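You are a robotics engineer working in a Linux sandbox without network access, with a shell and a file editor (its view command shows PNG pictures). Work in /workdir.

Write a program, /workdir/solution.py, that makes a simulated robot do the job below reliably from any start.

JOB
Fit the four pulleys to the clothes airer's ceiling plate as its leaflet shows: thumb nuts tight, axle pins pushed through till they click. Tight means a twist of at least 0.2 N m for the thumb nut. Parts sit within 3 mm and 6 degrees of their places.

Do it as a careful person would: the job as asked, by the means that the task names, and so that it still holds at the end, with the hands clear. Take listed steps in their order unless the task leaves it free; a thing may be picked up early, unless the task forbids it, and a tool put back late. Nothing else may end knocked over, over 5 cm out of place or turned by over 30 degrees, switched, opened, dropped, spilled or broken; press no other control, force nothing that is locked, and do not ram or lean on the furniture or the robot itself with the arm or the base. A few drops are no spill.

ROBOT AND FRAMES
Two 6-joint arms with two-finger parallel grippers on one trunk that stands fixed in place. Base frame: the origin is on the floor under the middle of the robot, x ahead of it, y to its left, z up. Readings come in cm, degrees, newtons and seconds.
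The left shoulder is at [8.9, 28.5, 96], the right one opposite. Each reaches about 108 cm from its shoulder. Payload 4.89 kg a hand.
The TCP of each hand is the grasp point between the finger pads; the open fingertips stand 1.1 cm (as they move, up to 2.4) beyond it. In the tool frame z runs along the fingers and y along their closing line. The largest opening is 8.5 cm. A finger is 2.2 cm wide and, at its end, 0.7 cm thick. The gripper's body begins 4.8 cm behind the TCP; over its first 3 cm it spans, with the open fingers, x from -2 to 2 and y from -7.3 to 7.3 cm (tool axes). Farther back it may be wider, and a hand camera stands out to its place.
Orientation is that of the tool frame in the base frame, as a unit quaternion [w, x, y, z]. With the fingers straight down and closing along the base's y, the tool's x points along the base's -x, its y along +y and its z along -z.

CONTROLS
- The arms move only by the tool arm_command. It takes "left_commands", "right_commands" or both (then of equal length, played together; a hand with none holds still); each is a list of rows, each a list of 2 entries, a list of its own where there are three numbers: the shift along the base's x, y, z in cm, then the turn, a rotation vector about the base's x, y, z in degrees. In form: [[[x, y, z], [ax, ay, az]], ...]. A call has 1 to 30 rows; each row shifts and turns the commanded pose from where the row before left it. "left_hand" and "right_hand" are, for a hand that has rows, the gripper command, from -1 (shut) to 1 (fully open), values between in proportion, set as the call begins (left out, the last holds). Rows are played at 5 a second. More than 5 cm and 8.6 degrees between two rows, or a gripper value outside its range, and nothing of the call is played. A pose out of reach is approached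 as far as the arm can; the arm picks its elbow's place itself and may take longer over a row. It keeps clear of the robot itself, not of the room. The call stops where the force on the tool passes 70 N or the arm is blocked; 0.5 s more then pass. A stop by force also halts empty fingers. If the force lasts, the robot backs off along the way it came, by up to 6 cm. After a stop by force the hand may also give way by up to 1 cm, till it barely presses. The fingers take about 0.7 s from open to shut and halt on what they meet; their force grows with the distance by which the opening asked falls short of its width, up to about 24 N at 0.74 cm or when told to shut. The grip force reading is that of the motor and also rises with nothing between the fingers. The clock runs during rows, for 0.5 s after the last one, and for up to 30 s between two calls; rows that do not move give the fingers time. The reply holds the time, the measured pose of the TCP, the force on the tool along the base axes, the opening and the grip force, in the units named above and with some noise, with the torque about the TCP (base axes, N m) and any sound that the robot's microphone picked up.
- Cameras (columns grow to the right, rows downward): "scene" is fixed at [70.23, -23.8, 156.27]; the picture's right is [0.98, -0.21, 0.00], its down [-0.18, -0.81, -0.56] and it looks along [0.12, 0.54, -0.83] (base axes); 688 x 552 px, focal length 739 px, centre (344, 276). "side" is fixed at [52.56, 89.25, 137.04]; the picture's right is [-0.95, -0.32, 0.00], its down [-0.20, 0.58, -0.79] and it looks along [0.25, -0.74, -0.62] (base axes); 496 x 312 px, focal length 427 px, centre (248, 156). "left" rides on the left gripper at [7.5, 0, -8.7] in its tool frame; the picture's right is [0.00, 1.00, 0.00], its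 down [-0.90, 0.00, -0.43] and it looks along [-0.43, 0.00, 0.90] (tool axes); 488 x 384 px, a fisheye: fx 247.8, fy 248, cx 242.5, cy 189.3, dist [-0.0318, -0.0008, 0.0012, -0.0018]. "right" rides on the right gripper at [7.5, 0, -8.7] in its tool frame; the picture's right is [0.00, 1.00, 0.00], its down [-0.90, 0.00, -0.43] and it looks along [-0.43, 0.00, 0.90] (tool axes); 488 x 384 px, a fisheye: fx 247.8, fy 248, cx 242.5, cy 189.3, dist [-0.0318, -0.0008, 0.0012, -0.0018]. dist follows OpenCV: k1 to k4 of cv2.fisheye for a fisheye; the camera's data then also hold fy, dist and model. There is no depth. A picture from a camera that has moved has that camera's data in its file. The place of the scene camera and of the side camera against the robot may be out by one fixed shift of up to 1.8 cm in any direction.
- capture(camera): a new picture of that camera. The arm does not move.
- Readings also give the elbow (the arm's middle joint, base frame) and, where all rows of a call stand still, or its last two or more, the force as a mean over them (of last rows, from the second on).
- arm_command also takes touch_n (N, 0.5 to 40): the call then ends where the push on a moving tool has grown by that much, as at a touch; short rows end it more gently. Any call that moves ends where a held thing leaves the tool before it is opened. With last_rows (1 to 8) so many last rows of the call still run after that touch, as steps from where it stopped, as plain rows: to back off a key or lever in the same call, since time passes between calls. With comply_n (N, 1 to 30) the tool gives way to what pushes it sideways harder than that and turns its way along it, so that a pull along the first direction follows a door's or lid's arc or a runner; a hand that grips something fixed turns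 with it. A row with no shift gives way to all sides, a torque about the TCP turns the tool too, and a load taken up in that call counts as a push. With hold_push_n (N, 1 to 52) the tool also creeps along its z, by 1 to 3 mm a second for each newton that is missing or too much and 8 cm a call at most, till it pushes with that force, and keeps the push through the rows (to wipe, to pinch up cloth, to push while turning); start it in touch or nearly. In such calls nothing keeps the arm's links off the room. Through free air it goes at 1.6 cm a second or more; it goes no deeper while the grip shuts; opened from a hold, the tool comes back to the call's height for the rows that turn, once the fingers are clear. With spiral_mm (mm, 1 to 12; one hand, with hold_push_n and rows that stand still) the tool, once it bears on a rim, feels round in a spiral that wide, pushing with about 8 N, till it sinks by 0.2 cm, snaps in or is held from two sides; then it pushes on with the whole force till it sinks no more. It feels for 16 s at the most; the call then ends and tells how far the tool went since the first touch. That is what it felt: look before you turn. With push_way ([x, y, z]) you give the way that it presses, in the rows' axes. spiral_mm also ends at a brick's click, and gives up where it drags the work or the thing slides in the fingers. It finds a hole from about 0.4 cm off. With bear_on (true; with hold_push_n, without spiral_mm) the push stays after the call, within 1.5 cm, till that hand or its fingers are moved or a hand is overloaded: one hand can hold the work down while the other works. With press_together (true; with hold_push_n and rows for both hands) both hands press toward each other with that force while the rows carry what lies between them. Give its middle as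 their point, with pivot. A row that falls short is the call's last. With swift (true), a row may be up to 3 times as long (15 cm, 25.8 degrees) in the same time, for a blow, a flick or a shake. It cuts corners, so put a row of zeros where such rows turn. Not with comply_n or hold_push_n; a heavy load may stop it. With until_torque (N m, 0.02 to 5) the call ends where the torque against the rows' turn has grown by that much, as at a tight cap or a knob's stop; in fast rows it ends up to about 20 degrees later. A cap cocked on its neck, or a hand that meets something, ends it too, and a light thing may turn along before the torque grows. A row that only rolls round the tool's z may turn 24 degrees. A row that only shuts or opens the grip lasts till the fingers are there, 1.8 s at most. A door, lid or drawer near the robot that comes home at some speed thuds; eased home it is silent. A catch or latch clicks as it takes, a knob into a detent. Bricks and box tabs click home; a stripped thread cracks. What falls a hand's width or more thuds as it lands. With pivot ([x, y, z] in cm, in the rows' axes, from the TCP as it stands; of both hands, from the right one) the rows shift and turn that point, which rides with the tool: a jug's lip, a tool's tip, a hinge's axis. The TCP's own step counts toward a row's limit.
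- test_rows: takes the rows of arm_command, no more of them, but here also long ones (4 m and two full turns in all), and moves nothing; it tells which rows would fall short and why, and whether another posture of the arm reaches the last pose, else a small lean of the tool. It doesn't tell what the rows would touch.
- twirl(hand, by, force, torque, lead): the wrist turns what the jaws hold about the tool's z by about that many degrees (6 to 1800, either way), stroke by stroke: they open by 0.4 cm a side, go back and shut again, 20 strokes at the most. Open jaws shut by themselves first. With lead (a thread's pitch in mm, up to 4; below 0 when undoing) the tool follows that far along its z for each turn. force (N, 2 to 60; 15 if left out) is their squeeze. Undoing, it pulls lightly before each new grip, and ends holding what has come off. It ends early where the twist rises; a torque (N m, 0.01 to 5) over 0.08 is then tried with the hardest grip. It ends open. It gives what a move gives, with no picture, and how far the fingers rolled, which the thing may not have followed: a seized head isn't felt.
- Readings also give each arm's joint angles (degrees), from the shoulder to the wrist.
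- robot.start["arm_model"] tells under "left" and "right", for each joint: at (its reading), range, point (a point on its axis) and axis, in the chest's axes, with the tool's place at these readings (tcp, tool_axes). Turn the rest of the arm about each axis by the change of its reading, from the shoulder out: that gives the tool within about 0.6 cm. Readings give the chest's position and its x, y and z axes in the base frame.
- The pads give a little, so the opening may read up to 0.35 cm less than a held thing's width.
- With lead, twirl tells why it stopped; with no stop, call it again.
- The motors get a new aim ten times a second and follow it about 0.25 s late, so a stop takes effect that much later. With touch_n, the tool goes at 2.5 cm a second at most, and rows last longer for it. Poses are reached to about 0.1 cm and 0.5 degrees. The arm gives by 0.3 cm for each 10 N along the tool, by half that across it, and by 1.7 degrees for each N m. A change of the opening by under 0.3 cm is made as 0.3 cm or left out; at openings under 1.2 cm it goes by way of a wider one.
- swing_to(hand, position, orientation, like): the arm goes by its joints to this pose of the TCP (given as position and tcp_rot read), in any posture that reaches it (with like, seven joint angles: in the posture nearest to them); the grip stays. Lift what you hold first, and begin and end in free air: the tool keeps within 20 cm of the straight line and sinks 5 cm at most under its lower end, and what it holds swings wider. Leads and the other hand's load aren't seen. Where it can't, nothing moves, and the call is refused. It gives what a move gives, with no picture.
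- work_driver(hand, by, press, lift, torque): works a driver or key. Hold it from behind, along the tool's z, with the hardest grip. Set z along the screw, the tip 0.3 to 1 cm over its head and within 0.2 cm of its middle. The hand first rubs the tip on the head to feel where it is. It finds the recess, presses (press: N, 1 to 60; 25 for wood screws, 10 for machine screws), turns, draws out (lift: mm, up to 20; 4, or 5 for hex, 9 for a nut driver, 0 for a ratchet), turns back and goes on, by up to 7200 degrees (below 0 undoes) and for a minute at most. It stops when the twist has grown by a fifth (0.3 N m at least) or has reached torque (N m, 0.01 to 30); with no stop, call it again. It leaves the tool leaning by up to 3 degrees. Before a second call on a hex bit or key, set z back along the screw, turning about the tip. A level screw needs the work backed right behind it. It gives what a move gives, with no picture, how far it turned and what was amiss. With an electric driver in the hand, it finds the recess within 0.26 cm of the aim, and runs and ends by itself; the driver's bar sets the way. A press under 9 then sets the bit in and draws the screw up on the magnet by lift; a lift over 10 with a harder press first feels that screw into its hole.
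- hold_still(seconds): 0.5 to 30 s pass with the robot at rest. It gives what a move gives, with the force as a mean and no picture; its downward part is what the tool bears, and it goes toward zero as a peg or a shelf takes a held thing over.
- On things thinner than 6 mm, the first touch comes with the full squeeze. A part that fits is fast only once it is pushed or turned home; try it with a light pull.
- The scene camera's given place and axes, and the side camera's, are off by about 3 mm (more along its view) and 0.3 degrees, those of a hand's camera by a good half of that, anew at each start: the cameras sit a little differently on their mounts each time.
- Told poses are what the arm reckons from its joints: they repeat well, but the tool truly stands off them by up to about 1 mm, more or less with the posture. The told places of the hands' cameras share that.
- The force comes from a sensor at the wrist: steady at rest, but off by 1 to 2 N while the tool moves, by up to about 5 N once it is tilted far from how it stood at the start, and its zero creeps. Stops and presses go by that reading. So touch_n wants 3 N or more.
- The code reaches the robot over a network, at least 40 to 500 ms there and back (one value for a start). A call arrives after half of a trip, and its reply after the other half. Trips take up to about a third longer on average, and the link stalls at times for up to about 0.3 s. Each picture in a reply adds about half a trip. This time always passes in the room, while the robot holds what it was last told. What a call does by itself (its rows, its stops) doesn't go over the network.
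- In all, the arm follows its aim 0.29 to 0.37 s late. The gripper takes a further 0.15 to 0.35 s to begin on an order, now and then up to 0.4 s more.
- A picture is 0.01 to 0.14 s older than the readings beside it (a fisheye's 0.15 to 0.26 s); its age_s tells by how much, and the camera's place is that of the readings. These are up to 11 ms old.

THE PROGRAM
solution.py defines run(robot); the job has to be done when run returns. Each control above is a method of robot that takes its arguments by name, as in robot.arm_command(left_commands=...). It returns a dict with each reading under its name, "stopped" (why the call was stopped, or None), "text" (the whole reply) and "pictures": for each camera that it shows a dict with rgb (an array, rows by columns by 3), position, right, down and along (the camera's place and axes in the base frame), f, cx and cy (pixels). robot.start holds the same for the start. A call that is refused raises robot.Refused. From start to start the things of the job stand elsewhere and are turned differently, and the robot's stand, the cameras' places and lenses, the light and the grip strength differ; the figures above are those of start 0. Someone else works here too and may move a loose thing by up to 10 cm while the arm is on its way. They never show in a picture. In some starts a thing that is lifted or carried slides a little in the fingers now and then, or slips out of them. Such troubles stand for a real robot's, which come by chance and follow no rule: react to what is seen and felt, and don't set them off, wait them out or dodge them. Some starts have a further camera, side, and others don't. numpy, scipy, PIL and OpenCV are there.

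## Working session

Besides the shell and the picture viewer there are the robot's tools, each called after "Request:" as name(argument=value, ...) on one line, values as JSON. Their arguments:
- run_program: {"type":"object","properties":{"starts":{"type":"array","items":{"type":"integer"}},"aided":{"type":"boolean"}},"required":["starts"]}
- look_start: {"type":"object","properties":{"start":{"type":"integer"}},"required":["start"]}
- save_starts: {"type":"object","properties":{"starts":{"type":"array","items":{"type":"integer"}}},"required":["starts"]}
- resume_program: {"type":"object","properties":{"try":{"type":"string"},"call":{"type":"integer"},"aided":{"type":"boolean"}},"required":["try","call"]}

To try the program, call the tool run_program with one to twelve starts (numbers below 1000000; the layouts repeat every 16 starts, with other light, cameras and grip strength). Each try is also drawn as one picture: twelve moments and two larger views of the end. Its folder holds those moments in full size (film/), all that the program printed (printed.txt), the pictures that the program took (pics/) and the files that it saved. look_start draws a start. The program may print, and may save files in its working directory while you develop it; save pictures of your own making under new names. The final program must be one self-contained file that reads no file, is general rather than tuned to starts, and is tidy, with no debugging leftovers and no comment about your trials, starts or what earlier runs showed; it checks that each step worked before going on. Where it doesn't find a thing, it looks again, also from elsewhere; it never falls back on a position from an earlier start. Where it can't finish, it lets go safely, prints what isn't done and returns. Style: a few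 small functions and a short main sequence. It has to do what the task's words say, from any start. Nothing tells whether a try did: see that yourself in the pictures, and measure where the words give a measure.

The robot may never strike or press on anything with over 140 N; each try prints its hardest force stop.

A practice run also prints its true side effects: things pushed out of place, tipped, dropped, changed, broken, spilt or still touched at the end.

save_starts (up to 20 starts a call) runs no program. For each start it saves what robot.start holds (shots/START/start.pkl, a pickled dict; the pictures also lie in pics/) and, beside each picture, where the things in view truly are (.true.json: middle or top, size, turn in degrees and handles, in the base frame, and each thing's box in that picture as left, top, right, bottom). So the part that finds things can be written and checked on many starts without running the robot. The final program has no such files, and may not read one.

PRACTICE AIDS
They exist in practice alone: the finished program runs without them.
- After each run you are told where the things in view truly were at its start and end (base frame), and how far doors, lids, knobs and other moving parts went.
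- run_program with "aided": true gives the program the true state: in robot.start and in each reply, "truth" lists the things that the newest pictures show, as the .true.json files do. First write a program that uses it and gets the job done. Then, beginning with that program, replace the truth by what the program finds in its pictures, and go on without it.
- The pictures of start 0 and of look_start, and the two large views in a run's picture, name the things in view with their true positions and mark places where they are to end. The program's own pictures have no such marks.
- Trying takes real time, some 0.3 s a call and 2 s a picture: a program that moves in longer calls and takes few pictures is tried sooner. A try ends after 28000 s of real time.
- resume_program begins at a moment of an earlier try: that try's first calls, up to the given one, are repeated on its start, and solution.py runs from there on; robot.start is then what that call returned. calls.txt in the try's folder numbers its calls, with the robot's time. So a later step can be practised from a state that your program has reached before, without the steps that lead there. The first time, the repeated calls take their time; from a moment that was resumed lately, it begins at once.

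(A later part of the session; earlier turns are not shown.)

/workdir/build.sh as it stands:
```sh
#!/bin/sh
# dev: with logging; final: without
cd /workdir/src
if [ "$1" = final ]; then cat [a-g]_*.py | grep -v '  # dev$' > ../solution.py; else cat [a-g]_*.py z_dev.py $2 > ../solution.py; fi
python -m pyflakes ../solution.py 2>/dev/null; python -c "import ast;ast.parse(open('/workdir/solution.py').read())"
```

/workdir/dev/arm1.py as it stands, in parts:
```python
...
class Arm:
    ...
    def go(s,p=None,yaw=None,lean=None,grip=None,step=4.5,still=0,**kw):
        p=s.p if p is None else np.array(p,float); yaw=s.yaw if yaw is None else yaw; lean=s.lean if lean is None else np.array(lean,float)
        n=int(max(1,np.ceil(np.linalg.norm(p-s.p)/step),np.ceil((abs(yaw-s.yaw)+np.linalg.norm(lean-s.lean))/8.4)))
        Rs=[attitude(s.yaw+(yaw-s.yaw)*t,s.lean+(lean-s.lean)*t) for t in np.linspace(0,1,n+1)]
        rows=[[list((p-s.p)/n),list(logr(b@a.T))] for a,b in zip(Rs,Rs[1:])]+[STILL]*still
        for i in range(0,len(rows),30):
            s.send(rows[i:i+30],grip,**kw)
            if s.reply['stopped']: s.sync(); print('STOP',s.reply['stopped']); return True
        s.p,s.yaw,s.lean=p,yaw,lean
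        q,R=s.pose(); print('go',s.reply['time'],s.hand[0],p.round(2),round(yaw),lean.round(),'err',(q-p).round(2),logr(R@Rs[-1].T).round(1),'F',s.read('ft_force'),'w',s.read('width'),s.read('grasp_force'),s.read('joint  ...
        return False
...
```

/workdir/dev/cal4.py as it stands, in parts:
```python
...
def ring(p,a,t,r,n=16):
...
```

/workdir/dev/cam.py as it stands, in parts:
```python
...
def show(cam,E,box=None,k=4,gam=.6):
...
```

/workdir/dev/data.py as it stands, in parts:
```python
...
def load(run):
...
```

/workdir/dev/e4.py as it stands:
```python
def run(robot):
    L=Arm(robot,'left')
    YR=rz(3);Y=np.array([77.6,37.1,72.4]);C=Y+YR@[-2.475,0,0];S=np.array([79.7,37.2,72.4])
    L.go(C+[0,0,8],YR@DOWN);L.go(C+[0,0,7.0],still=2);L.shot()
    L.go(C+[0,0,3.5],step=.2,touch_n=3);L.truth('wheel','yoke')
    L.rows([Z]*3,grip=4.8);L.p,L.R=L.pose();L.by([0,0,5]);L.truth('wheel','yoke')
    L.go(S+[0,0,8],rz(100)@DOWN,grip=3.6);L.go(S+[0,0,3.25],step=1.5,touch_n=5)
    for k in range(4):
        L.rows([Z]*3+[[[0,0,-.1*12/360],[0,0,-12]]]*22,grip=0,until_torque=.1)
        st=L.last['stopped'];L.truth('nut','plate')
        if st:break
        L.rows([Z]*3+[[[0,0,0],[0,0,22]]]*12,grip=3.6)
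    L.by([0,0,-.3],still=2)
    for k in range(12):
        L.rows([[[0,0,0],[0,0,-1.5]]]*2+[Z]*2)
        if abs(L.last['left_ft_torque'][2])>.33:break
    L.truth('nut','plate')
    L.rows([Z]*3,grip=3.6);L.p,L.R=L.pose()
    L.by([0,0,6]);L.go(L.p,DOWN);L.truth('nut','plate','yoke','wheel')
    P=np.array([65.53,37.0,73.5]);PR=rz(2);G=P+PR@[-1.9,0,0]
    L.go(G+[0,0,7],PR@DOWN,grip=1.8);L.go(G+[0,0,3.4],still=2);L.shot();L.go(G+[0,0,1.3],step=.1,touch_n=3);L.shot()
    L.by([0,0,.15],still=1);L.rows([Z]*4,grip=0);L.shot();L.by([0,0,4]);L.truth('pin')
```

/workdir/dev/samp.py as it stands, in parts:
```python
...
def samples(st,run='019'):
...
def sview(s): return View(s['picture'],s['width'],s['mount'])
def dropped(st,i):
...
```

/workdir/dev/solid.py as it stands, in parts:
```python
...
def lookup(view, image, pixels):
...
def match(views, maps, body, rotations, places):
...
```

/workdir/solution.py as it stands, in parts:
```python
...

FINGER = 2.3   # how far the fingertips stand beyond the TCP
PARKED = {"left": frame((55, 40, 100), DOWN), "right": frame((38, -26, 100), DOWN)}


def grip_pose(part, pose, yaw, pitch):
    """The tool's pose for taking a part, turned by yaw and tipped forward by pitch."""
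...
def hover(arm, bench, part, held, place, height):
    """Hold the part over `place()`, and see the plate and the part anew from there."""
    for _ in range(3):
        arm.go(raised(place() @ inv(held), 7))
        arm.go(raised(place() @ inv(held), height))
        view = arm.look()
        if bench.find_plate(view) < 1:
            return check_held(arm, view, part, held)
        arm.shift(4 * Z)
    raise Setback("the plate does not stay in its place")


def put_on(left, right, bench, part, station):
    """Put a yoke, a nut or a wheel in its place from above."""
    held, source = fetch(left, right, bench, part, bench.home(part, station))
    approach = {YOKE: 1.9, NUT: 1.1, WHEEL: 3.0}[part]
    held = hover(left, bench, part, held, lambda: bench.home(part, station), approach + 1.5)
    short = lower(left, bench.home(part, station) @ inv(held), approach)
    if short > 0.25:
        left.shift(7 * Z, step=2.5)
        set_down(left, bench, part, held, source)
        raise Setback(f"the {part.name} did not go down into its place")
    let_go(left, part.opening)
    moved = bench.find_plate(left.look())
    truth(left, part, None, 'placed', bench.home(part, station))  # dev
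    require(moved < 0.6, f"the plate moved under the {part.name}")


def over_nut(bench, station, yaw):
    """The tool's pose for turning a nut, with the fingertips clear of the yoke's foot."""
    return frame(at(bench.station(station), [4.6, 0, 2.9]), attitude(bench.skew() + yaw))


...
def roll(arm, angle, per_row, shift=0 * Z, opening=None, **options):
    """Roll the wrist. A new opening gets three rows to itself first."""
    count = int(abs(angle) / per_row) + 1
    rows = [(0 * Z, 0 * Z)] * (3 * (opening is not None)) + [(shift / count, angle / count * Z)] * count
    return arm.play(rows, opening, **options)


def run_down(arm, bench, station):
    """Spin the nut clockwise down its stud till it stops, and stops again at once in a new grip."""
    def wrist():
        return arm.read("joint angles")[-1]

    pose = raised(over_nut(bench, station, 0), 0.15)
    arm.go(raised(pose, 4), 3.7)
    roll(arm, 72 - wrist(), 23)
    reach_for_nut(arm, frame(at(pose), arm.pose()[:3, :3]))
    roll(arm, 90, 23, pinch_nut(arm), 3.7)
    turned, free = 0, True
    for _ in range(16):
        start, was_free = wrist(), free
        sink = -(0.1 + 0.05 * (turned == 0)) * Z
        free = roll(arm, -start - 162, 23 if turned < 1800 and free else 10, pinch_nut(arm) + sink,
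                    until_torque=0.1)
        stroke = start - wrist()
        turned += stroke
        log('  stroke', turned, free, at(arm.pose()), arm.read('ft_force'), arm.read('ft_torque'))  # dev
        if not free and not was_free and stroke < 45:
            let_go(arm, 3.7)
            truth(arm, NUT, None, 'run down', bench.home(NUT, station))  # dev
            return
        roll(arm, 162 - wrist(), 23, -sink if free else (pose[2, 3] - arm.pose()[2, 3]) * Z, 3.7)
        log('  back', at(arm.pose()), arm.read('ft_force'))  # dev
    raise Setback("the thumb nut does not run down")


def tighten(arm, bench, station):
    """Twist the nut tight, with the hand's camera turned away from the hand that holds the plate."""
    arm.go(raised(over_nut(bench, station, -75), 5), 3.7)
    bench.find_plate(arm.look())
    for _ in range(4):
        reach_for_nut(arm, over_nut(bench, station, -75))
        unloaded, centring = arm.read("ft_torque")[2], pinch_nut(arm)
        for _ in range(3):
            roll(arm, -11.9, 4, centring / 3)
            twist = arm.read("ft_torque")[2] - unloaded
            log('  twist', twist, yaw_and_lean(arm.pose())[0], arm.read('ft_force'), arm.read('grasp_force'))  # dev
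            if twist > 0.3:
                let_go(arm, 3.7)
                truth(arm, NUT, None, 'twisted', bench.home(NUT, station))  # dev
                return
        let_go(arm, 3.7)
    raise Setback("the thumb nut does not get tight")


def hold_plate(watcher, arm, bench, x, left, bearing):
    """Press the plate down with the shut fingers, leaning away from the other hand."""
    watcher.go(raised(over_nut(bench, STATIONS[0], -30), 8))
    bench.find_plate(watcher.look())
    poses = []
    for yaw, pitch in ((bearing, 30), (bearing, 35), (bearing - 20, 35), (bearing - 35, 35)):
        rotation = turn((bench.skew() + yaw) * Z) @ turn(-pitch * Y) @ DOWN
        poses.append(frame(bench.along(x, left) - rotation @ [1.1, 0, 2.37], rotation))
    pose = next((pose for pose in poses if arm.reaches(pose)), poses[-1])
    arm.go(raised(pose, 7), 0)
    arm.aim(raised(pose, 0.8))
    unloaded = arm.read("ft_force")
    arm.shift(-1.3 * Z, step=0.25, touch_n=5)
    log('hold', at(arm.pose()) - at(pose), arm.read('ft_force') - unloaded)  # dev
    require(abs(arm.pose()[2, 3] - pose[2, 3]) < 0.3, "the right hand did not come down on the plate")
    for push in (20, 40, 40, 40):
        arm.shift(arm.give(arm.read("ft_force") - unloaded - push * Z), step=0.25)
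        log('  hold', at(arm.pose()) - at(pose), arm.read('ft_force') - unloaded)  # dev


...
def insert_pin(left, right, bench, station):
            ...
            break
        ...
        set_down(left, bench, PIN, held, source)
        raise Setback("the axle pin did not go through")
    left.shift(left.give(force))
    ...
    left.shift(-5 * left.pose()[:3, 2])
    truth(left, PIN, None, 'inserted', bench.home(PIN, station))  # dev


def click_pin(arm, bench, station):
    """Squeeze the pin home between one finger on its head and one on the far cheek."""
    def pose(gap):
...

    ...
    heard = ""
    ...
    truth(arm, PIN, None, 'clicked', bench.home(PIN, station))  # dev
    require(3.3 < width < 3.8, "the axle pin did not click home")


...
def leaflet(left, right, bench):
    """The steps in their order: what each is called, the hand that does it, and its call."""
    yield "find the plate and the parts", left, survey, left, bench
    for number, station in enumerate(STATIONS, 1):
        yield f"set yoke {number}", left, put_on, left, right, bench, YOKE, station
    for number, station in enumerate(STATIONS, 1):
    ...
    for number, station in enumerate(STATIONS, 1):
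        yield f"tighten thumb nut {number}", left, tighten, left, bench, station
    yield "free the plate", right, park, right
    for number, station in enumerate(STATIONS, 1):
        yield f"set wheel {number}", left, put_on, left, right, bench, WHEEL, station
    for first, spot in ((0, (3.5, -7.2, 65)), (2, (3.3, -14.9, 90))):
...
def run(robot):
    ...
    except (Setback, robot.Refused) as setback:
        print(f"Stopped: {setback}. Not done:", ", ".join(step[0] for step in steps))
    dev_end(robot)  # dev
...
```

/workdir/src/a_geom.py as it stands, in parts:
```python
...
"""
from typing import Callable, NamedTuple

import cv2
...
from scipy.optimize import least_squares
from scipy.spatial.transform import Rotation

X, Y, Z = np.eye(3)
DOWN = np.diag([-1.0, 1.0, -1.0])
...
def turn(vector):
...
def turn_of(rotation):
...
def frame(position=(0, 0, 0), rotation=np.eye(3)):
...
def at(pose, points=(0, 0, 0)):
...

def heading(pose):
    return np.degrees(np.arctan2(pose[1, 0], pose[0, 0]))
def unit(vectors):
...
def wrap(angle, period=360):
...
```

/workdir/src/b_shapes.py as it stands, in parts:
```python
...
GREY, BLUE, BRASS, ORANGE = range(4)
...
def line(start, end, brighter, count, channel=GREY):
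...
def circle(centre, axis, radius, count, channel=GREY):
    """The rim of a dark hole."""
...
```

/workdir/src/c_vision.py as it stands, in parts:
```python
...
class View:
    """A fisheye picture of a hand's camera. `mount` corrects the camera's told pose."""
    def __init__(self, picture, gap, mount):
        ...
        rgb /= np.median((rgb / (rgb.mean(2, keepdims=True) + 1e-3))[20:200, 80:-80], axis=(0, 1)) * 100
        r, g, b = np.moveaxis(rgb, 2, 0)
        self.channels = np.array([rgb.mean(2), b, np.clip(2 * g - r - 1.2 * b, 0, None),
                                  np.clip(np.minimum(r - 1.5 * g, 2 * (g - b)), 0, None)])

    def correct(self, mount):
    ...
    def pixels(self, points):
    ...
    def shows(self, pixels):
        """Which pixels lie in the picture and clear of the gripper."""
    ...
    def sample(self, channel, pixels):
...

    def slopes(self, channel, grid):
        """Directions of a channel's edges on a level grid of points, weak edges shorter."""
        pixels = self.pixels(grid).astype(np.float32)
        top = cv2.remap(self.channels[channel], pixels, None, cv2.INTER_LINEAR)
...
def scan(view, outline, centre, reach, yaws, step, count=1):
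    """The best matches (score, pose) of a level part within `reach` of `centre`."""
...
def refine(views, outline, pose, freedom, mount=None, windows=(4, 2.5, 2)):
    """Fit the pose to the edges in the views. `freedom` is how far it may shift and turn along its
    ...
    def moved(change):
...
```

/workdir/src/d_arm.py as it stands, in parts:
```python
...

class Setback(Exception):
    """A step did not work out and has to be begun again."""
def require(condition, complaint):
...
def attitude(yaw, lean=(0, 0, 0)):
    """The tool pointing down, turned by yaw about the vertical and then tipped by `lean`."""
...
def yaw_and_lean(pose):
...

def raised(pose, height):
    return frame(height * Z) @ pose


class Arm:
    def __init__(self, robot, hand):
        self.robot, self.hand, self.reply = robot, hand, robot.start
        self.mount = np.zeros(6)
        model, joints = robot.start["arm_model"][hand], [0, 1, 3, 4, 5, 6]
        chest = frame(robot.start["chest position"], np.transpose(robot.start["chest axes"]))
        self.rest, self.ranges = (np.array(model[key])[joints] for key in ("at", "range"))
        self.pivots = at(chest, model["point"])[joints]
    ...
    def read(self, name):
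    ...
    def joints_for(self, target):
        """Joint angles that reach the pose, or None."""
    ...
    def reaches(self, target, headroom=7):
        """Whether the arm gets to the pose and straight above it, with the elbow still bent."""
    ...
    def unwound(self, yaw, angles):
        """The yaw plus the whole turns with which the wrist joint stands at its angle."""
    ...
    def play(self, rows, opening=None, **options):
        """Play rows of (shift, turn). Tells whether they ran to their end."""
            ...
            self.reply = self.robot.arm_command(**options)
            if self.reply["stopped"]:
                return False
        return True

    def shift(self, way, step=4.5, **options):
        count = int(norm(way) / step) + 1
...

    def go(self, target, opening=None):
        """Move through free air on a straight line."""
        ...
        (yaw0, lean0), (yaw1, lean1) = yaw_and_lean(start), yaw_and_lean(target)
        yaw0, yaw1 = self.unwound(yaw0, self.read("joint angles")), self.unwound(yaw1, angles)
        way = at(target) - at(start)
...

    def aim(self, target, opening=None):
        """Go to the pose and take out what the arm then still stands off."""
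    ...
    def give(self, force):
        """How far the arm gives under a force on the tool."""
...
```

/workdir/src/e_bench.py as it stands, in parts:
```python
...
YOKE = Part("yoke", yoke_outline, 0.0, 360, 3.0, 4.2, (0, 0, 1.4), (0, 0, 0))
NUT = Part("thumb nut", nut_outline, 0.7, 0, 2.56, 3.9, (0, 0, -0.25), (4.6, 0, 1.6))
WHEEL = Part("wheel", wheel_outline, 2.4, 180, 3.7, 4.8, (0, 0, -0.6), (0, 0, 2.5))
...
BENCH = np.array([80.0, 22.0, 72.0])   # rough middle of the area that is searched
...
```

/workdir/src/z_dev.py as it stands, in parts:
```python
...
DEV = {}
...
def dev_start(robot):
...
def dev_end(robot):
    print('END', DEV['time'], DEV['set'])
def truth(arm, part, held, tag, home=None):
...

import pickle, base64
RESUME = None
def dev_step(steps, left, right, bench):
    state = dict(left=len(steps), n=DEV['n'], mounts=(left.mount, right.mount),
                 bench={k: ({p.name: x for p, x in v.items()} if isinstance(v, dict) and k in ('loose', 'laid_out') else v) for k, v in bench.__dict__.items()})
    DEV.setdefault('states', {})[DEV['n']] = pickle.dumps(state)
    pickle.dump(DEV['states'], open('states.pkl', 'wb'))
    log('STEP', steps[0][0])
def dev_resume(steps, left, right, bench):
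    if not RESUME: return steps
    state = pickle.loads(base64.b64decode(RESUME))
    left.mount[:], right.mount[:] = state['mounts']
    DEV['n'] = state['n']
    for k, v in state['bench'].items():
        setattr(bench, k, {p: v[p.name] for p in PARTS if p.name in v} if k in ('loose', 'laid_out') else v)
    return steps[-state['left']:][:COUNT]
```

```bash
cd /workdir/dev; cat > off.py <<'E'
"""offline helpers: the program's functions + recorded runs"""
import glob,json,pickle,time,sys,re,os
for f in sorted(glob.glob('/workdir/src/[a-g]_*.py')): exec(compile(open(f).read(),f,'exec'))
np.set_printoptions(suppress=True,linewidth=200,precision=2)
LG=[]
def log(*a): LG.append(a)
def truth(*a,**k): pass
def picture(run,n,cam='left'):
    p=json.load(open(f'/workdir/runs/{run}/pics/{n:03d}_{cam}.json')); p['rgb']=cv2.imread(f'/workdir/runs/{run}/pics/{n:03d}_{cam}.png')[:,:,::-1]; return p
def pic_numbers(run): return sorted(int(os.path.basename(f).split('_')[0]) for f in glob.glob(f'/workdir/runs/{run}/pics/*_left.png'))
def calib(run):
    l=[l for l in open(f'/workdir/runs/{run}/log.txt') if 'calibrated' in l][0].split('calibrated')[1]
    v=[float(x) for x in re.findall(r'-?\d+\.\d*',l)]
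    return frame(v[:3],turn(v[3]*Z)),np.array(v[5:11])
def layout(st):
    T={}
    for f in glob.glob(f'/workdir/shots/{st%16}/pics/*.true.json'):
        t=json.load(open(f)); t=t['things'] if isinstance(t,dict) else t
        for x in t: T[tuple(x['centre'])]=x
    return list(T.values())
def tpose(t):
    c=np.array(t['centre']); n=t['name']
    if 'plate' in n: return frame([c[0],c[1],72.4],turn((t['yaw']+90)*Z))
    R=turn((t['yaw']+90)*Z)
    if 'yoke' in n: return frame(c-1.7*Z-2.475*R[:,0],R)
    if 'nut' in n: return frame(c)
    if 'wheel' in n: return frame(c,R)
    if 'pin' in n: return frame(c-1.37*R[:,0],R)
def crop(img,px,r=50,k=2):
    M=np.float32([[k,0,k*(r-px[0])+(k-1)/2],[0,k,k*(r-px[1])+(k-1)/2]])
    return cv2.warpAffine(np.ascontiguousarray(img),M,(int(2*r*k),int(2*r*k)),flags=cv2.INTER_CUBIC)
def sheet(tiles,cols,name='s'):
    while len(tiles)%cols: tiles.append(np.zeros_like(tiles[0]))
    cv2.imwrite(f'/workdir/v/{name}.png',np.vstack([np.hstack(tiles[i:i+cols]) for i in range(0,len(tiles),cols)])[:,:,::-1])
E
cat > u1.py <<'E'
from off import *
runs=sorted(os.path.basename(d) for d in glob.glob('/workdir/runs/01[89]_*'))
for r in runs[int(sys.argv[1])::2]:
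    st=int(r[9:]); pl,mount=calib(r); T=layout(st)
    V=[View(picture(r,n),8.5,mount) for n in pic_numbers(r)[1:5]]; out=[]
    for part in (NUT,WHEEL,YOKE):
        centre=np.r_[BENCH[:2],pl[2,3]-.4+part.height]; yaws=np.arange(-part.period/2,part.period/2+1,10); M=[]
        for view in V:
            for score,pose in scan(view,part.outline,centre,36,yaws,0.2,8):
                if score>.35:
                    pose,q=refine([view],part.outline,pose,[.5,.5,0,0,0,8],windows=(np.clip(80/norm(view.eye-at(pose)),2.5,5),2.5,2)); M.append((score+q,score,pose))
        tr=[tpose(t) for t in T if part.name in t['name']]
        good=[max([(m[0],m[1]) for m in M if norm(at(m[2])-at(t))<.9]+[(0,0)]) for t in tr]
        bad=sorted([(m[0],m[1]) for m in M if min(norm(at(m[2])-at(t)) for t in tr)>2.4])[::-1][:2]
        out.append('%.2f/%.2f'%min(good)+' !'+' '.join('%.2f/%.2f'%b for b in bad))
    print(st,' | '.join(out),flush=True)
E
(python u1.py 0 > /tmp/a & python u1.py 1 > /tmp/b; wait; cat /tmp/a /tmp/b)
```

```text
208 1.72/0.76 !0.84/0.41 0.83/0.39 | 1.70/0.83 !0.93/0.56 0.75/0.35 | 1.70/0.76 !1.30/0.44 0.97/0.48
211 1.81/0.87 !1.14/0.62 1.13/0.67 | 1.75/0.81 !1.10/0.40 0.94/0.48 | 1.80/0.80 !1.08/0.51 1.06/0.53
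224 1.75/0.75 !0.84/0.39 0.84/0.39 | 1.77/0.77 !0.76/0.51 0.53/0.46 | 1.68/0.71 !1.29/0.46 1.06/0.51
226 1.77/0.77 !1.18/0.61 1.16/0.53 | 1.77/0.85 !0.75/0.39 0.71/0.40 | 1.74/0.74 !1.10/0.57 1.02/0.49
228 1.69/0.73 !1.21/0.58 1.12/0.62 | 1.63/0.81 !0.81/0.38 0.76/0.41 | 1.73/0.78 !1.08/0.46 1.07/0.55
230 1.79/0.86 !0.84/0.39 0.84/0.39 | 1.68/0.77 !1.11/0.38 0.89/0.59 | 1.76/0.76 !1.06/0.47 0.96/0.49
232 1.79/0.79 !1.25/0.72 1.14/0.55 | 1.75/0.89 !0.88/0.41 0.70/0.46 | 1.81/0.81 !1.28/0.45 1.01/0.47
234 0.00/0.00 !1.15/0.54 1.14/0.66 | 1.53/0.77 ! | 1.58/0.68 !1.05/0.45 1.00/0.50
210 1.69/0.72 !1.15/0.59 1.10/0.56 | 1.75/0.84 !0.76/0.42 0.69/0.44 | 1.72/0.72 !1.09/0.55 0.98/0.48
213 1.57/0.60 !1.11/0.56 1.11/0.57 | 1.49/0.78 !1.01/0.40 0.91/0.38 | 1.75/0.77 !1.01/0.48 0.99/0.52
225 1.81/0.81 !1.12/0.58 1.11/0.61 | 1.67/0.80 !0.97/0.38 0.90/0.46 | 1.81/0.81 !1.09/0.45 1.03/0.49
227 1.82/0.82 !1.22/0.67 1.16/0.70 | 1.70/0.82 !0.90/0.48 0.86/0.36 | 1.75/0.77 !1.05/0.49 1.03/0.50
229 1.64/0.64 !1.22/0.62 1.20/0.61 | 1.79/0.79 !0.74/0.47 0.69/0.40 | 1.78/0.79 !1.05/0.48 1.04/0.46
231 1.85/0.88 !0.85/0.41 0.84/0.39 | 1.74/0.82 !0.79/0.36 | 1.80/0.80 !1.40/0.46 0.98/0.48
233 1.78/0.87 !1.06/0.58 0.97/0.47 | 1.68/0.77 !0.91/0.51 0.62/0.40 | 1.81/0.83 !1.00/0.46 0.92/0.47
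235 1.74/0.74 !0.92/0.38 0.84/0.41 | 1.34/0.78 ! | 1.74/0.77 !1.33/0.45 1.07/0.48
```

```bash
cd /workdir/runs; grep -h STOPPED 01[789]_*/log.txt | sed 's/.*STOPPED//; s/[0-9.]\+/N/g' | cut -c1-200 | sort | uniq -c | sort -rn | head; grep -h HEARD 01[789]_*/log.txt | sed 's/.*HEARD//' | sort | uniq -c; grep -h -B3 -A2 "left the tool" 018_*/log.txt 017_*/log.txt | cut -c1-150 | head -40; cd ../dev; cat drops.py | head -20; python - <<'E'
exec(open('/workdir/dev/samp.py').read().split("if __name__")[0])
tiles=[]
for st in range(224,236):
    S=samples(st)
    for i,s in enumerate(S):
        if s['tag'] in('drop','SLIP') and s['part']=='axle pin' and S[i-1]['tag']!=s['tag']:
            t=dropped(st,i)
            if t['foot_top_z'][0]<72.3:
                print(st,i,t)
                for s in S[i:i+3]:
                    im=crop(s['picture']['rgb'],sview(s).pixels(np.array(t['centre'])),35,3).copy(); tiles.append((255*(im/255)**.75).astype(np.uint8))
sheet(tiles,6,'s')
E
```

```text
      5  stopped in row N (left hand): the held thing left the tool; the commanded pose is now the measured one 
      8  : snap
      2  : thud
      2  : thud, thud
   53.0 #  35   spot yoke [92.54 32.89 72.  ] -30.39 1.61
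   56.5 #  37 take yoke [91.1  24.91 75.7 ] [0.05 0.01 0.02] [-0.2 -0.1  1.5]
   58.3 #  39    TRUE gripped yoke [ 0.14 -0.04 -0.  ] yaw 0.32 tilt 90 [72.0, 75.4]
   61.6 #  41    STOPPED stopped in row 5 (left hand): the held thing left the tool; the commanded pose is now the measured one 
   61.6 #  41 SETBACK put_on the arm was stopped on its way stopped in row 5 (left hand): the held thing left the tool; the commanded pose is now the 
   66.4 #  45   spot yoke [92.59 32.86 72.  ] -30.28 1.84
   71.8 #  48 take yoke [92.59 32.86 75.7 ] [ 0.04  0.02 -0.05] [0.2 0.  1.4]
--
  139.9 # 106   spot yoke [94.21 31.85 72.  ] -30.56 1.87
  144.2 # 108 take yoke [94.21 31.85 75.7 ] [-0.02  0.04 -0.03] [0.  0.  1.3]
  145.9 # 110    TRUE gripped yoke [ 0.04  0.01 -0.  ] yaw 0.56 tilt 90 [72.0, 75.4]
  147.4 # 111    STOPPED stopped in row 3 (left hand): the held thing left the tool; the commanded pose is now the measured one 
  150.5 # 114 plate [78.38 26.29 72.41] 4.26 1.00
  150.5 # 114 SETBACK put_on the yoke slipped out None
--
  521.4 # 270   spot thumb nut [70.6  -1.1  72.73] -0.02 1.78
  527.2 # 273 take thumb nut [70.6  -1.1  74.78] [ 0.04 -0.07 -0.03] [ 0.1 -0.2  0.5]
  528.8 # 275    TRUE gripped thumb nut [ 0.12 -0.14 -0.03] yaw -2.00 tilt 0 [72.0, 73.4]
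  530.7 # 276    STOPPED stopped in row 3 (left hand): the held thing left the tool; the commanded pose is now the measured one 
  534.0 # 279 plate [86.47 17.93 72.45] 0.17 1.00
  534.0 # 279 SETBACK put_on the thumb nut slipped out None
import pickle,glob,numpy as np
rows=[]
for f in sorted(glob.glob('/workdir/runs/019_start*/samples.pkl')):
    S=pickle.load(open(f,'rb')); st=f.split('start')[1][:3]
    i=0
    while i<len(S):
        s=S[i]
        if s['tag'] in('drop','SLIP'):
            T=s['truth']; T=T['things'] if isinstance(T,dict) else T
            prev=S[i-1]['truth']; prev=prev['things'] if isinstance(prev,dict) else prev
            w=s['extra']['where']
            old=[t['centre'] for t in prev if s['part'] in t['name'] and t['centre'][2]<77]
            c=[t for t in T if s['part'] in t['name']]
            new=[t for t in c if all(np.linalg.norm(np.subtract(t['centre'],o))>0.25 for o in old)] or c
            t=min(new,key=lambda t:np.linalg.norm(w[:2]-t['centre'][:2])) if new else None
            if t: rows.append((s['part'],round(float(s['extra']['h']),1),s['tag'][0],st,i,round(np.linalg.norm(w[:2]-t['centre'][:2]),1),t['tilt'],t['foot_top_z']))
            i+=3
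        else: i+=1
if __name__=='__main__':
  for p in ('yoke','thumb nut','wheel','axle pin'):
229 7 {'name': 'axle pin', 'centre': [75.3, 23.7, 73.1], 'size': [1.4, 1.4, 4.2], 'yaw': -93.0, 'tilt': 90, 'foot_top_z': [72.1, 74.1]}
229 11 {'name': 'axle pin', 'centre': [76.3, 36.0, 72.7], 'size': [1.4, 1.4, 4.2], 'yaw': -122.0, 'tilt': 90, 'foot_top_z': [71.9, 73.5]}
232 3 {'name': 'axle pin', 'centre': [65.6, 16.8, 72.7], 'size': [1.4, 1.4, 4.2], 'yaw': -91.0, 'tilt': 90, 'foot_top_z': [71.8, 73.6]}
233 5 {'name': 'axle pin', 'centre': [65.5, 31.1, 72.8], 'size': [1.4, 1.4, 4.2], 'yaw': -91.0, 'tilt': 93, 'foot_top_z': [71.9, 73.7]}
234 11 {'name': 'axle pin', 'centre': [62.6, 20.3, 73.7], 'size': [1.4, 1.4, 4.2], 'yaw': -79.0, 'tilt': 126, 'foot_top_z': [71.9, 75.5]}
```

View /workdir/v/s.png

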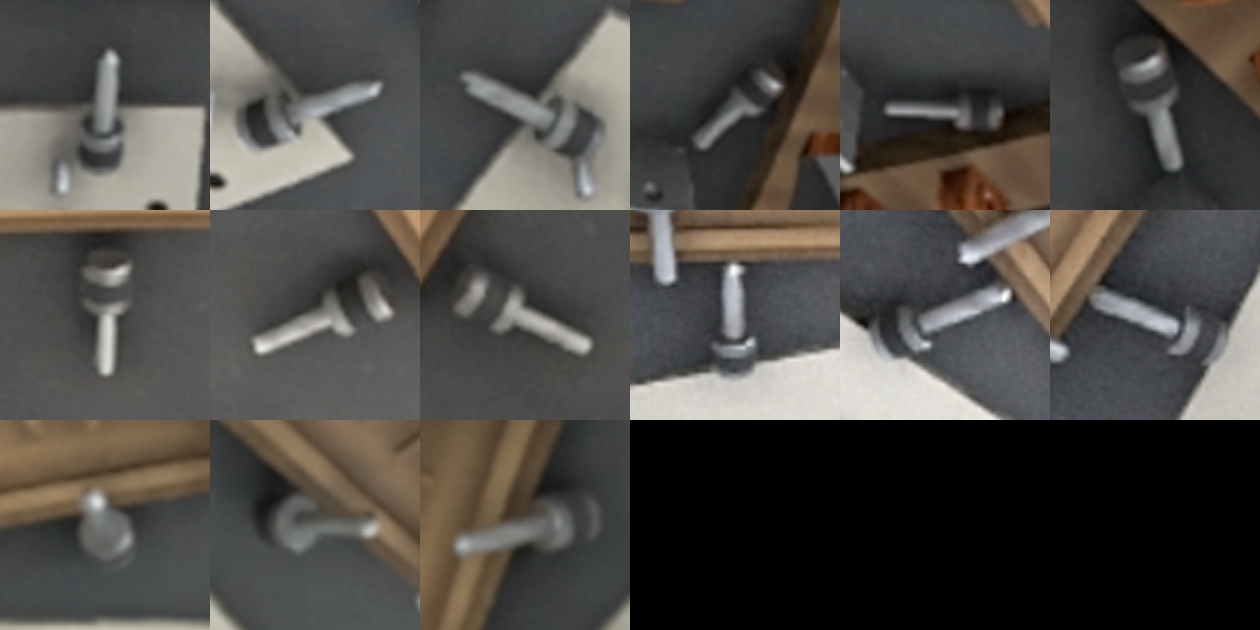

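```bash
cd /workdir; cp -r src src_old19; cd src; python - <<'E'
import re
a=open('a_geom.py').read()
a=a.replace("from typing import Callable, NamedTuple\n","from dataclasses import dataclass\nfrom functools import cached_property\nfrom itertools import combinations, islice, product\nfrom typing import Callable, NamedTuple\n")
a=a.replace("from scipy.spatial.transform import Rotation\n","from scipy.spatial import ConvexHull\nfrom scipy.spatial.transform import Rotation\n")
a=a.replace('''def heading(pose):''','''def raised(pose, height):
    return frame(height * Z) @ pose


def spun(pose, vector):
    """The pose turned about its own axes."""
    return pose @ frame(rotation=turn(vector))


def heading(pose):''')
open('a_geom.py','w').write(a)

b=open('b_shapes.py').read()
b+='''

# ---------------------------------------------------------------- bodies of the parts

class Solid(NamedTuple):
    """A box, or the cylinder that fills it along `axis` (0 for x, 2 for z)."""
    low: tuple
    high: tuple
    axis: int = None

    def distance(self, points):
        half = np.subtract(self.high, self.low) / 2
        off = abs(points - self.low - half)
        if self.axis is not None:
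            off[..., 1] = np.hypot(off[..., 1], off[..., 2 - self.axis])
        return (off - half).max(-1)

    def edges(self, sight):
        low, high = np.array(self.low), np.array(self.high)
        if self.axis is None:
            corners = np.array(list(product(*zip(low, high))))
            ends = [pair for pair in combinations(corners, 2) if (pair[0] != pair[1]).sum() == 1]
            rims = []
        else:
            axis, radius = np.eye(3)[self.axis], high[1]
            side = radius * unit(np.cross(axis, sight))
            ends = [(low * axis + s * side, high * axis + s * side) for s in (-1, 1)]
            rims = [circle(end * axis, axis, radius, int(radius * 25)) for end in (low, high)]
        return np.vstack(rims + [line(a, b, 0 * Z, int(norm(b - a) / 0.25)) for a, b in ends])


def cylinder(axis, radius, start, end):
    low, high = np.full(3, -radius), np.full(3, radius)
    low[axis], high[axis] = start, end
    return Solid(low, high, axis)


def distance(solids, pose, points):
    local = at(inv(pose), points)
    return np.min([solid.distance(local) for solid in solids], axis=0)


SIGHTS = unit(np.random.default_rng(0).normal(size=(500, 3)))


@dataclass(eq=False)
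class Part:
    name: str
    outline: Callable
    colour: int
    solids: list
    rings: list     # holes and bands that show on it: middle, axis, radius
    lies: list      # turns into the ways that it can rest; the first is as it is laid out
    height: float   # of its origin above the bench, as it is laid out
    period: int     # it looks the same again after this turn about the vertical; 0: after any
    merit: float    # that a match of its outline must have
    pinch: tuple    # the point between the finger pads
    spins: list     # turns of its frame after which the fingers can close along y
    home: tuple     # of its origin, in the frame of a fitted yoke
    rack: Solid = None

    @cached_property
    def hull(self):
        return np.vstack([solid.edges(unit(X + Y + Z))[::2, :3] for solid in self.solids])

    @cached_property
    def middle(self):
        return (self.hull.min(0) + self.hull.max(0)) / 2

    @cached_property
    def edges(self):
        """For each of SIGHTS, places (from the middle) and tangents of the edges that show."""
        table = []
        for sight in SIGHTS:
            rows = np.vstack([solid.edges(sight) for solid in self.solids]
                             + [circle(*ring, int(4 + 20 * ring[2])) for ring in self.rings])
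            rays = rows[:, None, :3] + np.arange(0.1, 6, 0.15)[:, None] * sight
            rows = rows[distance(self.solids, frame(), rays).min(1) > -0.03]
            table.append(rows[np.linspace(0, len(rows) - 1, 72).astype(int), :6])
        return np.float32(table - np.r_[self.middle, 0, 0, 0])

    def resting(self, point, rotation):
        """The pose in which it rests on the point."""
        return frame(point - (self.hull @ rotation[2]).min() * Z, rotation)


YOKE = Part("yoke", yoke_outline, BLUE,
            solids=[Solid((-1.05, -1.5, 0), (6, 1.5, 0.3)),
                    Solid((-1.05, -1.5, 0.25), (-0.75, 1.5, 3.4)),
                    Solid((0.75, -1.5, 0.25), (1.05, 1.5, 3.4))],
            rings=[([x, 0, z], Z, 0.3) for x in (2.2, 4.6) for z in (0, 0.3)]
            + [([x, 0, 2.56], X, 0.33) for x in (-1.05, 1.05)],
            lies=[0 * X, 90 * X, -90 * X, -90 * Y, 146 * Y], height=0.0, period=360, merit=1.45,
            pinch=(0, 0, 2.0), spins=[0 * Z, 90 * Z], home=(0, 0, 0))
NUT = Part("thumb nut", nut_outline, BRASS,
           solids=[cylinder(2, 1.26, -0.3, 0.7), cylinder(2, 0.7, -0.7, -0.25)],
           rings=[(z * Z, Z, 0.28) for z in (-0.7, 0.7)],
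           lies=[0 * Y, 90 * Y, -90 * Y, 180 * Y], height=0.7, period=0, merit=1.35,
           pinch=(0, 0, 0.3), spins=np.outer(range(0, 360, 20), Z), home=(4.6, 0, 1.6))
WHEEL = Part("wheel", wheel_outline, ORANGE,
             solids=[cylinder(0, 1.85, -0.63, 0.63)],
             rings=[(x * X, X, 0.32) for x in (-0.63, 0.63)],
             lies=[0 * Y, 90 * Y], height=2.4, period=180, merit=1.2,
             pinch=(0, 0, 0), spins=np.outer(range(0, 360, 20), X), home=(0, 0, 2.5),
             rack=Solid((-2.5, -2.5, -2.4), (2.5, 2.5, -0.9)))
PIN = Part("axle pin", pin_outline, BLUE,
           solids=[cylinder(0, 0.69, -0.7, 0.7), cylinder(0, 0.28, 0.65, 3.4)],
           rings=[(x * X, X, 0.7) for x in (-0.35, 0.35)],
           lies=[0 * Y, -40 * Y], height=1.5, period=360, merit=1.35,
           pinch=(-0.3, 0, 0.13), spins=np.outer(range(0, 360, 20), X), home=(-1.75, 0, 2.56),
           rack=Solid((-1, -2.5, -1.5), (3.4, 2.5, -0.7)))
PARTS = YOKE, NUT, WHEEL, PIN
PLATE = Solid((-4.5, -15.5, -0.4), (4.5, 15.5, 0))
STUD = Solid((4.3, -0.3, 0), (4.9, 0.3, 1.5))   # in the frame of its yoke
STATIONS = 10.8, 3.6, -3.6, -10.8   # along the plate, from the robot's left to its right
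'''
open('b_shapes.py','w').write(b)

c=open('c_vision.py').read()
c=c.replace('''        r, g, b = np.moveaxis(rgb, 2, 0)
        self.channels''','''        r, g, b = np.moveaxis(rgb, 2, 0)
        self.rgb = rgb
        self.channels''')
c=c.replace('''    def slopes(self, channel, grid):''','''    def lookup(self, image, pixels):
        values = cv2.remap(image, np.float32(pixels), None, cv2.INTER_LINEAR)
        return np.atleast_3d(values) * self.shows(pixels)[..., None]

    def tint(self, colour):
        """How much each pixel looks like steel, brass or the wheels' plastic."""
        def ramp(values, none, full):
            return np.clip((values - none) / (full - none), 0, 1)

        r, g, b = np.moveaxis(cv2.GaussianBlur(self.rgb, (0, 0), 0.7) + 0.02, 2, 0)
        bench = np.percentile(g[20:200, 80:-80], 25)
        return {BLUE: ramp(b / r, 0.9, 0.98) * ramp(b / bench, 1.25, 1.6),
                BRASS: ramp(b / g, 0.65, 0.5) * ramp(g / r, 0.55, 0.62) * ramp(g / r, 0.98, 0.9),
                ORANGE: ramp(g / r, 0.62, 0.55) * ramp(b / g, 0.95, 0.85)}[colour]

    def grain(self):
        """The direction of the edge at each pixel, as cosine and sine of twice its angle."""
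        smooth = cv2.GaussianBlur(np.sqrt(self.rgb), (0, 0), 0.7)
        dy, dx = np.gradient(smooth, axis=(0, 1))
        strength = (dx * dx + dy * dy).sum(2, keepdims=True) + 0.04 ** 2
        return np.dstack([(dx * dx - dy * dy).sum(2), (2 * dx * dy).sum(2)]) / strength

    def slopes(self, channel, grid):''')
c=c.replace('''        pixels = self.pixels(grid).astype(np.float32)''','''        pixels = self.pixels(grid).astype(np.float32)''')
c+='''

def likeness(views, images, part, rotations, middles):
    """How well the part's edges and colour meet the views' in each of many poses."""
    score = 0
    for view, image in zip(views, images):
        sights = np.einsum("nji,nj->ni", rotations, view.eye - middles)
        rows = part.edges[(sights @ SIGHTS.T).argmax(1)]
        points, tangents = (rows[..., k:k + 3] @ rotations.transpose(0, 2, 1) for k in (0, 3))
        pixels = view.pixels(points + middles[:, None])
        ahead = view.pixels(points + middles[:, None] + 0.05 * tangents)
        u, v = np.moveaxis(unit(ahead - pixels), 2, 0)
        cosine, sine, tint = np.moveaxis(view.lookup(image, pixels), 2, 0)
        score += (cosine * (v * v - u * u) - 2 * sine * u * v + 0.5 * tint).mean(1)
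    return score / len(views)


def search(views, part, seeds, level, others):
    """The best match (score, pose) of a part in any lie, near the seeds and off the `others`."""
    def jiggled(rotations, vectors):
        return Rotation.from_rotvec(vectors.reshape(-1, 3)).as_matrix() @ rotations

    def lowest(rotations):
        return (rotations[:, 2] @ (part.hull - part.middle).T).min(1)

    def scored(rotations, middles):
        sunk = np.clip(level - 0.15 - middles[:, 2] - lowest(rotations), 0, None)
        known = (norm(middles[:, None] - np.reshape(others, (-1, 3)), axis=2) < 1.2).any(1)
        return likeness(views, images, part, rotations, middles) - sunk - known

    random, count, size = np.random.default_rng(), 30000, np.ptp(part.hull, axis=0).max()
    layers = [np.dstack([view.grain(), view.tint(part.colour)]) for view in views]
    weights = np.prod([view.lookup(cv2.GaussianBlur(layer[..., 2], (0, 0), 3), view.pixels(seeds[None]))
                       + 0.05 for view, layer in zip(views, layers)], axis=0).ravel()
    rotations = random.choice([turn(lie) for lie in part.lies[:1] + part.lies], count)
    rotations = jiggled(rotations, np.outer(random.uniform(0, 2 * np.pi, count), Z))
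    rotations = jiggled(rotations, random.normal(size=(count, 3)) * random.uniform(0, 0.5, (count, 1)))
    middles = random.choice(seeds, count, p=weights / weights.sum())
    middles += random.normal(size=(count, 3)) * size / 8
    middles[:, 2] = level - lowest(rotations) + abs(random.normal(size=count)) * 0.7
    for step, keep in zip(np.geomspace(0.45, 0.025, 12), np.geomspace(600, 5, 12).astype(int)):
        images = [np.dstack([cv2.GaussianBlur(layer[..., :2], (0, 0), 7 * step + 0.3),
                             cv2.GaussianBlur(layer[..., 2], (0, 0), 7 * step + 1.5)]) for layer in layers]
        best = np.argsort(-scored(rotations, middles))[:keep]
        for _ in range(2):
            brood = max(8, 1200 // keep)
            noise = random.normal(size=(2, brood, keep, 3)) * random.uniform(0.2, 1, (2, brood, keep, 1))
            noise[:, 0] = 0
            rotations = jiggled(np.tile(rotations[best], (brood, 1, 1)), noise[0] * 2 * step / size)
            middles = (middles[best] + noise[1] * step).reshape(-1, 3)
            scores = scored(rotations, middles)
            best = scores.reshape(brood, keep).argmax(0) * keep + np.arange(keep)
        rotations, middles, scores = rotations[best], middles[best], scores[best]
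    best = scores.argmax()
    return scores[best], frame(middles[best], rotations[best]) @ frame(-part.middle)
'''
open('c_vision.py','w').write(c)

d=open('d_arm.py').read()
d=d.replace('''def raised(pose, height):
    return frame(height * Z) @ pose


''','''def hand_points(opening):
    """Points on the fingers, the gripper's body, the wrist and the camera, in the tool's frame."""
    fingers = [(x, side * (opening / 2 + y), z) for x in np.linspace(-1.1, 1.1, 5) for side in (-1, 1)
               for y, z in ((0, FINGER), (0.7, FINGER), (0, 1.5), (0.7, 1.5), (0, 0.7), (0.8, 0.7),
                            (0, -0.3), (1.2, -0.3), (2.2, -1.7), (3.2, -3.2))]
    body = product((-2, 2), np.linspace(-7.3, 7.3, 9), (-4.8, -7.8))
    wrist = product((-4, 4), (-4, 0, 4), (-12, -16, -20))
    camera = product((5.5, 9.5), (-2, 2), (-8, -11))
    return np.array([*fingers, *body, *wrist, *camera])


''')
d=d.replace('''class Setback(Exception):''','''FINGER = 2.3   # how far the fingertips stand beyond the TCP
PARKED = {"left": frame((55, 40, 100), DOWN), "right": frame((38, -26, 100), DOWN)}


class Setback(Exception):''')
d=d.replace('''        self.mount = np.zeros(6)
''','''        self.mount = np.zeros(6)
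        self.load = None   # the Grip on the part that it holds
        self.post = None   # where it holds the plate down
''')
d=d.replace('''            if self.reply["stopped"]:
                return False
''','''            if self.reply["stopped"]:
                require(not self.slipped(), "the part slipped out of the fingers")
                return False
''')
d=d.replace('''    def shift(self, way''','''    def slipped(self):
        lost = "left the tool" in (self.reply["stopped"] or "")
        return self.load is not None and (lost or abs(self.read("width") - self.load.width) > 0.45)

    def shift(self, way''')
i=d.index('    def go(self'); j=d.index('    def aim(self')
d=d[:i]+'''    def path(self, target, step=4.5):
        """Poses on the straight way to the target, a row apart."""
        start, angles = self.pose(), self.joints_for(target)
        require(angles is not None, "a pose is out of reach")
        (yaw0, lean0), (yaw1, lean1) = yaw_and_lean(start), yaw_and_lean(target)
        yaw0, yaw1 = self.unwound(yaw0, self.read("joint angles")), self.unwound(yaw1, angles)
        length, angle = norm(at(target) - at(start)), abs(yaw1 - yaw0) + norm(lean1 - lean0)
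        knots = np.linspace([*at(start), yaw0, *lean0], [*at(target), yaw1, *lean1],
                            int(max(length / step, angle / 8.4)) + 2)
        return [frame(knot[:3], attitude(knot[3], knot[4:])) for knot in knots]

    def follow(self, poses, opening=None):
        rows = [(at(b) - at(a), turn_of((b @ inv(a))[:3, :3])) for a, b in zip(poses, poses[1:])]
        require(self.play(rows + [(0 * Z, 0 * Z)], opening), "the arm was stopped on its way")
        require(norm(at(self.pose()) - at(poses[-1])) < 1, "the arm fell short")

    def go(self, target, opening=None):
        self.follow(self.path(target), opening)

'''+d[j:]
open('d_arm.py','w').write(d)
E
cat > e_bench.py <<'E'


# ---------------------------------------------------------------- the things on the bench

BENCH = np.array([80.0, 22.0, 72.0])   # rough middle of the area that is searched
LOOKOUTS = [((-8, 14, 24), 0, 0), ((8, 8, 20), 0, 15), ((8, -12, 20), -15, 25), ((-4, -8, 23), 0, 5),
            ((-12, -14, 20), -20, 0), ((-14, 4, 18), 0, 0), ((6, 18, 18), 0, 10), ((2, -2, 16), 0, 15)]


class Bench:
    """Where the plate and the parts were last seen."""

    def __init__(self):
        self.plate = None
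        self.loose = {part: [] for part in PARTS}   # poses of those that lie ready to be taken
        self.laid_out = {}                          # their poses at the beginning
        self.fitted = set()                         # of (part, station)
        self.lost = None                            # near where a part lies that has to be found again

    def level(self):
        return self.plate[2, 3] + PLATE.low[2]

    def skew(self):
        return wrap(heading(self.plate), 180)

    def along(self, x, left, z=0.0):
        """A point of the plate: x toward the studs, `left` toward the robot's left."""
        return at(self.plate, [x, left * np.sign(self.plate[1, 1]), z])

    def station(self, left):
        return frame(self.along(-2.25, left), self.plate[:3, :3])

    def home(self, part, left):
        pose = self.station(left) @ frame(part.home)
        return pose if part.period == 360 else frame(at(pose), turn(wrap(heading(pose), 180) * Z))

    def known(self, part):
        return self.loose[part] + [self.home(kind, left) for kind, left in self.fitted if kind is part]

    def forget(self, part, pose):
        self.loose[part] = [other for other in self.loose[part] if other is not pose]
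        self.lost = at(pose, part.middle)

    def remember(self, part, pose):
        self.loose[part].append(pose)
        self.lost = None

    def gaps(self, points):
        """How far the points are from the plate, the racks and the parts."""
        things = [([PLATE], self.plate)] + [([STUD], self.station(left)) for left in STATIONS]
        for part in PARTS:
            things += [(part.solids, pose) for pose in self.known(part)]
            things += [([part.rack], pose) for pose in self.laid_out[part] if part.rack]
        flat = points.reshape(-1, 3)
        gaps, low = np.full(len(flat), 3.0), flat[:, 2] < self.level() + 8
        for solids, pose in things:
            near = low & (abs(flat - at(pose)) < (20 if solids[0] is PLATE else 10)).all(1)
            gaps[near] = np.minimum(gaps[near], distance(solids, pose, flat[near]))
        return gaps.reshape(points.shape[:-1])

    def beyond(self, points, *more):
        """How far the points lie outside the area over which the job's things were spread."""
        spread = [at(self.plate, [x, y, 0]) for x in (-4.5, 4.5) for y in (-15.5, 15.5)]
        spread += [at(pose, part.middle) for part in PARTS for pose in self.laid_out[part]]
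        sides = ConvexHull([point[:2] for point in spread + list(more)]).equations
        return (points[..., :2] @ sides[:, :2].T + sides[:, 2]).max(-1)

    def room(self, points):
        """How far the points are from everything; outside the area, things may stand ever higher."""
        more = [Z, 40 * Y, -40 * Y] + ([] if self.lost is None else [self.lost])
        top = self.level() + np.clip(self.beyond(points, *more) - 4.5, 0, None)
        return np.minimum(points[..., 2] - top, self.gaps(points))

    def settled(self, part, pose):
        """The level pose of a part that stands as it should, in its rack or free; else None."""
        upright = abs(pose[2, 0]) < 0.2 if part.rack else pose[2, 2] > 0.96
        level = part.resting(np.r_[at(pose)[:2], self.level()], turn(heading(pose) * Z))
        for place in self.laid_out[part] if upright and part.rack else []:
            if norm(at(place) - at(pose)) < 0.6 and abs(wrap(heading(inv(place) @ level), part.period)) < 15:
                return frame(np.r_[at(pose)[:2], place[2, 3]], level[:3, :3])
        free = abs(pose[2, 3] - level[2, 3]) < 0.35 and self.gaps(at(level, part.hull)).min() > 0.2
        return level if upright and free else None

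    def find_plate(self, view):
        """Bring the plate's pose up to date. Tells how far it has moved."""
        before, freedom = self.plate, [0.5, 0.5, 0.03, 0, 0, 2]
        pose, quality = refine([view], plate_outline, before, freedom)
        if quality < 0.7:
            yaws = heading(before) + np.arange(-60, 60, 2)
            pose = scan(view, plate_outline, at(before), 14, yaws, 0.3)[0][1]
            pose, quality = refine([view], plate_outline, pose, freedom, windows=(8, 4, 2))
        log('plate', at(pose), heading(pose), quality)  # dev
        require(quality > 0.55, "the plate is not to be seen")
        pose[2, 3], self.plate = before[2, 3], pose
        return max(norm(at(pose, end * Y) - at(before, end * Y)) for end in (-11, 11))

    def spot(self, views, part, centre, reach):
        """Poses of level parts of one kind at the height of `centre`, the clearest first."""
        yaws = np.arange(-part.period / 2, part.period / 2 + 1, 10)
        matches, poses = [], []
        for view in views:
            for score, pose in scan(view, part.outline, centre, reach, yaws, 0.2, 8):
                if score > 0.45:
                    window = np.clip(80 / norm(view.eye - at(pose)), 2.5, 5)
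                    pose, quality = refine([view], part.outline, pose, [0.5, 0.5, 0, 0, 0, 8],
                                           windows=(window, 2.5, 2))
                    matches.append((score + quality, pose))
        taken = [at(self.home(part, left), part.middle) for left in STATIONS]
        for merit, pose in sorted(matches, key=lambda match: -match[0]):
            if merit > part.merit and all(norm(at(pose, part.middle) - place) > 2.4 for place in taken):
                taken.append(at(pose, part.middle))
                poses.append(pose)
                log('  spot', part.name, at(pose), heading(pose), merit)  # dev
        return poses

    def count(self, views, part):
        """List the loose parts of one kind; those in a rack lie in a row."""
        def in_row(a, b):
            along, across, _ = abs(at(inv(a) @ b))
            off = across - 0.1 * along if part is WHEEL else along - 0.1 * across
            return off < 0.6 and along + across < 18 and abs(wrap(heading(inv(a) @ b), part.period)) < 15

        poses = self.spot(views, part, np.r_[BENCH[:2], self.level() + part.height], 36)
        if part.rack:
            poses = max(([b for b in poses if in_row(a, b)] for a in poses), key=len, default=[])
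        self.loose[part] = poses[:4 - sum(kind is part for kind, _ in self.fitted)]


def look_around(arm, lookouts):
    views = []
    for offset, yaw, pitch in lookouts:
        arm.go(frame(BENCH + offset, turn(yaw * Z) @ turn(-pitch * Y) @ DOWN), 8.5)
        views.append(arm.look())
    return views


def calibrate(arm, bench, views):
    """Find the plate, and with it how the hand's camera sits and which side the studs are on."""
    yaws, centre = np.arange(-90, 90, 3), BENCH - PLATE.low[2] * Z
    matches = [(*scan(view, plate_outline, centre, 25, yaws, 0.4)[0], view) for view in views]
    _, plate, view = max(matches, key=lambda match: match[0])
    plate, quality = refine([view], plate_outline, plate, [1, 1, 2, 0, 0, 3], windows=(6, 3, 2))
    require(quality > 0.7, "the plate is not to be seen")
    close = []
    for offset, yaw, pitch in (((0, -8, 7), 70, 0), ((0, 0, 7), 0, 22), ((0, 8, 7), -70, 0),
                               ((2, 0, 12), 0, 0)):
        arm.go(plate @ frame(offset, turn(yaw * Z) @ turn(-pitch * Y) @ DOWN))
        close.append(arm.look())
    plate, quality = refine(close, plate_outline, plate, [1, 1, 1, 0, 0, 2], arm.mount, (6, 3, 2, 2))
    require(quality > 0.85, "the plate has moved")
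    studs = np.array([[2.35 + x, left + y, z] for left in STATIONS for z in (0, 0.7, 1.4)
                      for x in (-0.3, 0, 0.3) for y in (-0.3, 0, 0.3)])
    ways = [plate, spun(plate, 180 * Z)]
    contrast = [close[-1].sample(GREY, close[-1].pixels(at(way, studs))).reshape(4, -1).std(1).sum()
                for way in ways]
    bench.plate = ways[int(np.argmax(contrast))]
    log('calibrated', at(bench.plate), heading(bench.plate), quality, arm.mount, np.array(contrast))  # dev
    for view in views:
        view.correct(arm.mount)


def survey(left, right, bench):
    right.go(PARKED["right"], 0)
    views = look_around(left, LOOKOUTS[:4])
    calibrate(left, bench, views)
    for part in PARTS:
        bench.count(views, part)
        if len(bench.loose[part]) < 4:
            views += look_around(left, LOOKOUTS[len(views):])
            bench.count(views, part)
        bench.laid_out[part] = list(bench.loose[part])
        log('survey', part.name, len(bench.loose[part]))  # dev


def close_views(arm, bench, point):
    """Views of a point of the bench from three sides."""
    outward, views = np.degrees(np.arctan2(*(point - arm.pivots[0])[1::-1])), []
    for yaw in (-55, 0, 55):
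        for lean in (0, 10, 20, 30, 40):
            rotation = attitude(outward + yaw, turn(outward * Z) @ (-lean * Y))
            pose = frame(np.r_[point[:2], bench.level()], rotation) @ frame((0, 0, -11))
            pose = pose @ frame((-1.5, 0, 0), turn((lean / 3 - 12) * Y))
            if arm.reaches(pose, 0) and bench.room(at(pose, hand_points(8.5))).min() > 1:
                arm.go(pose, 8.5)
                views.append(arm.look())
                break
    return views

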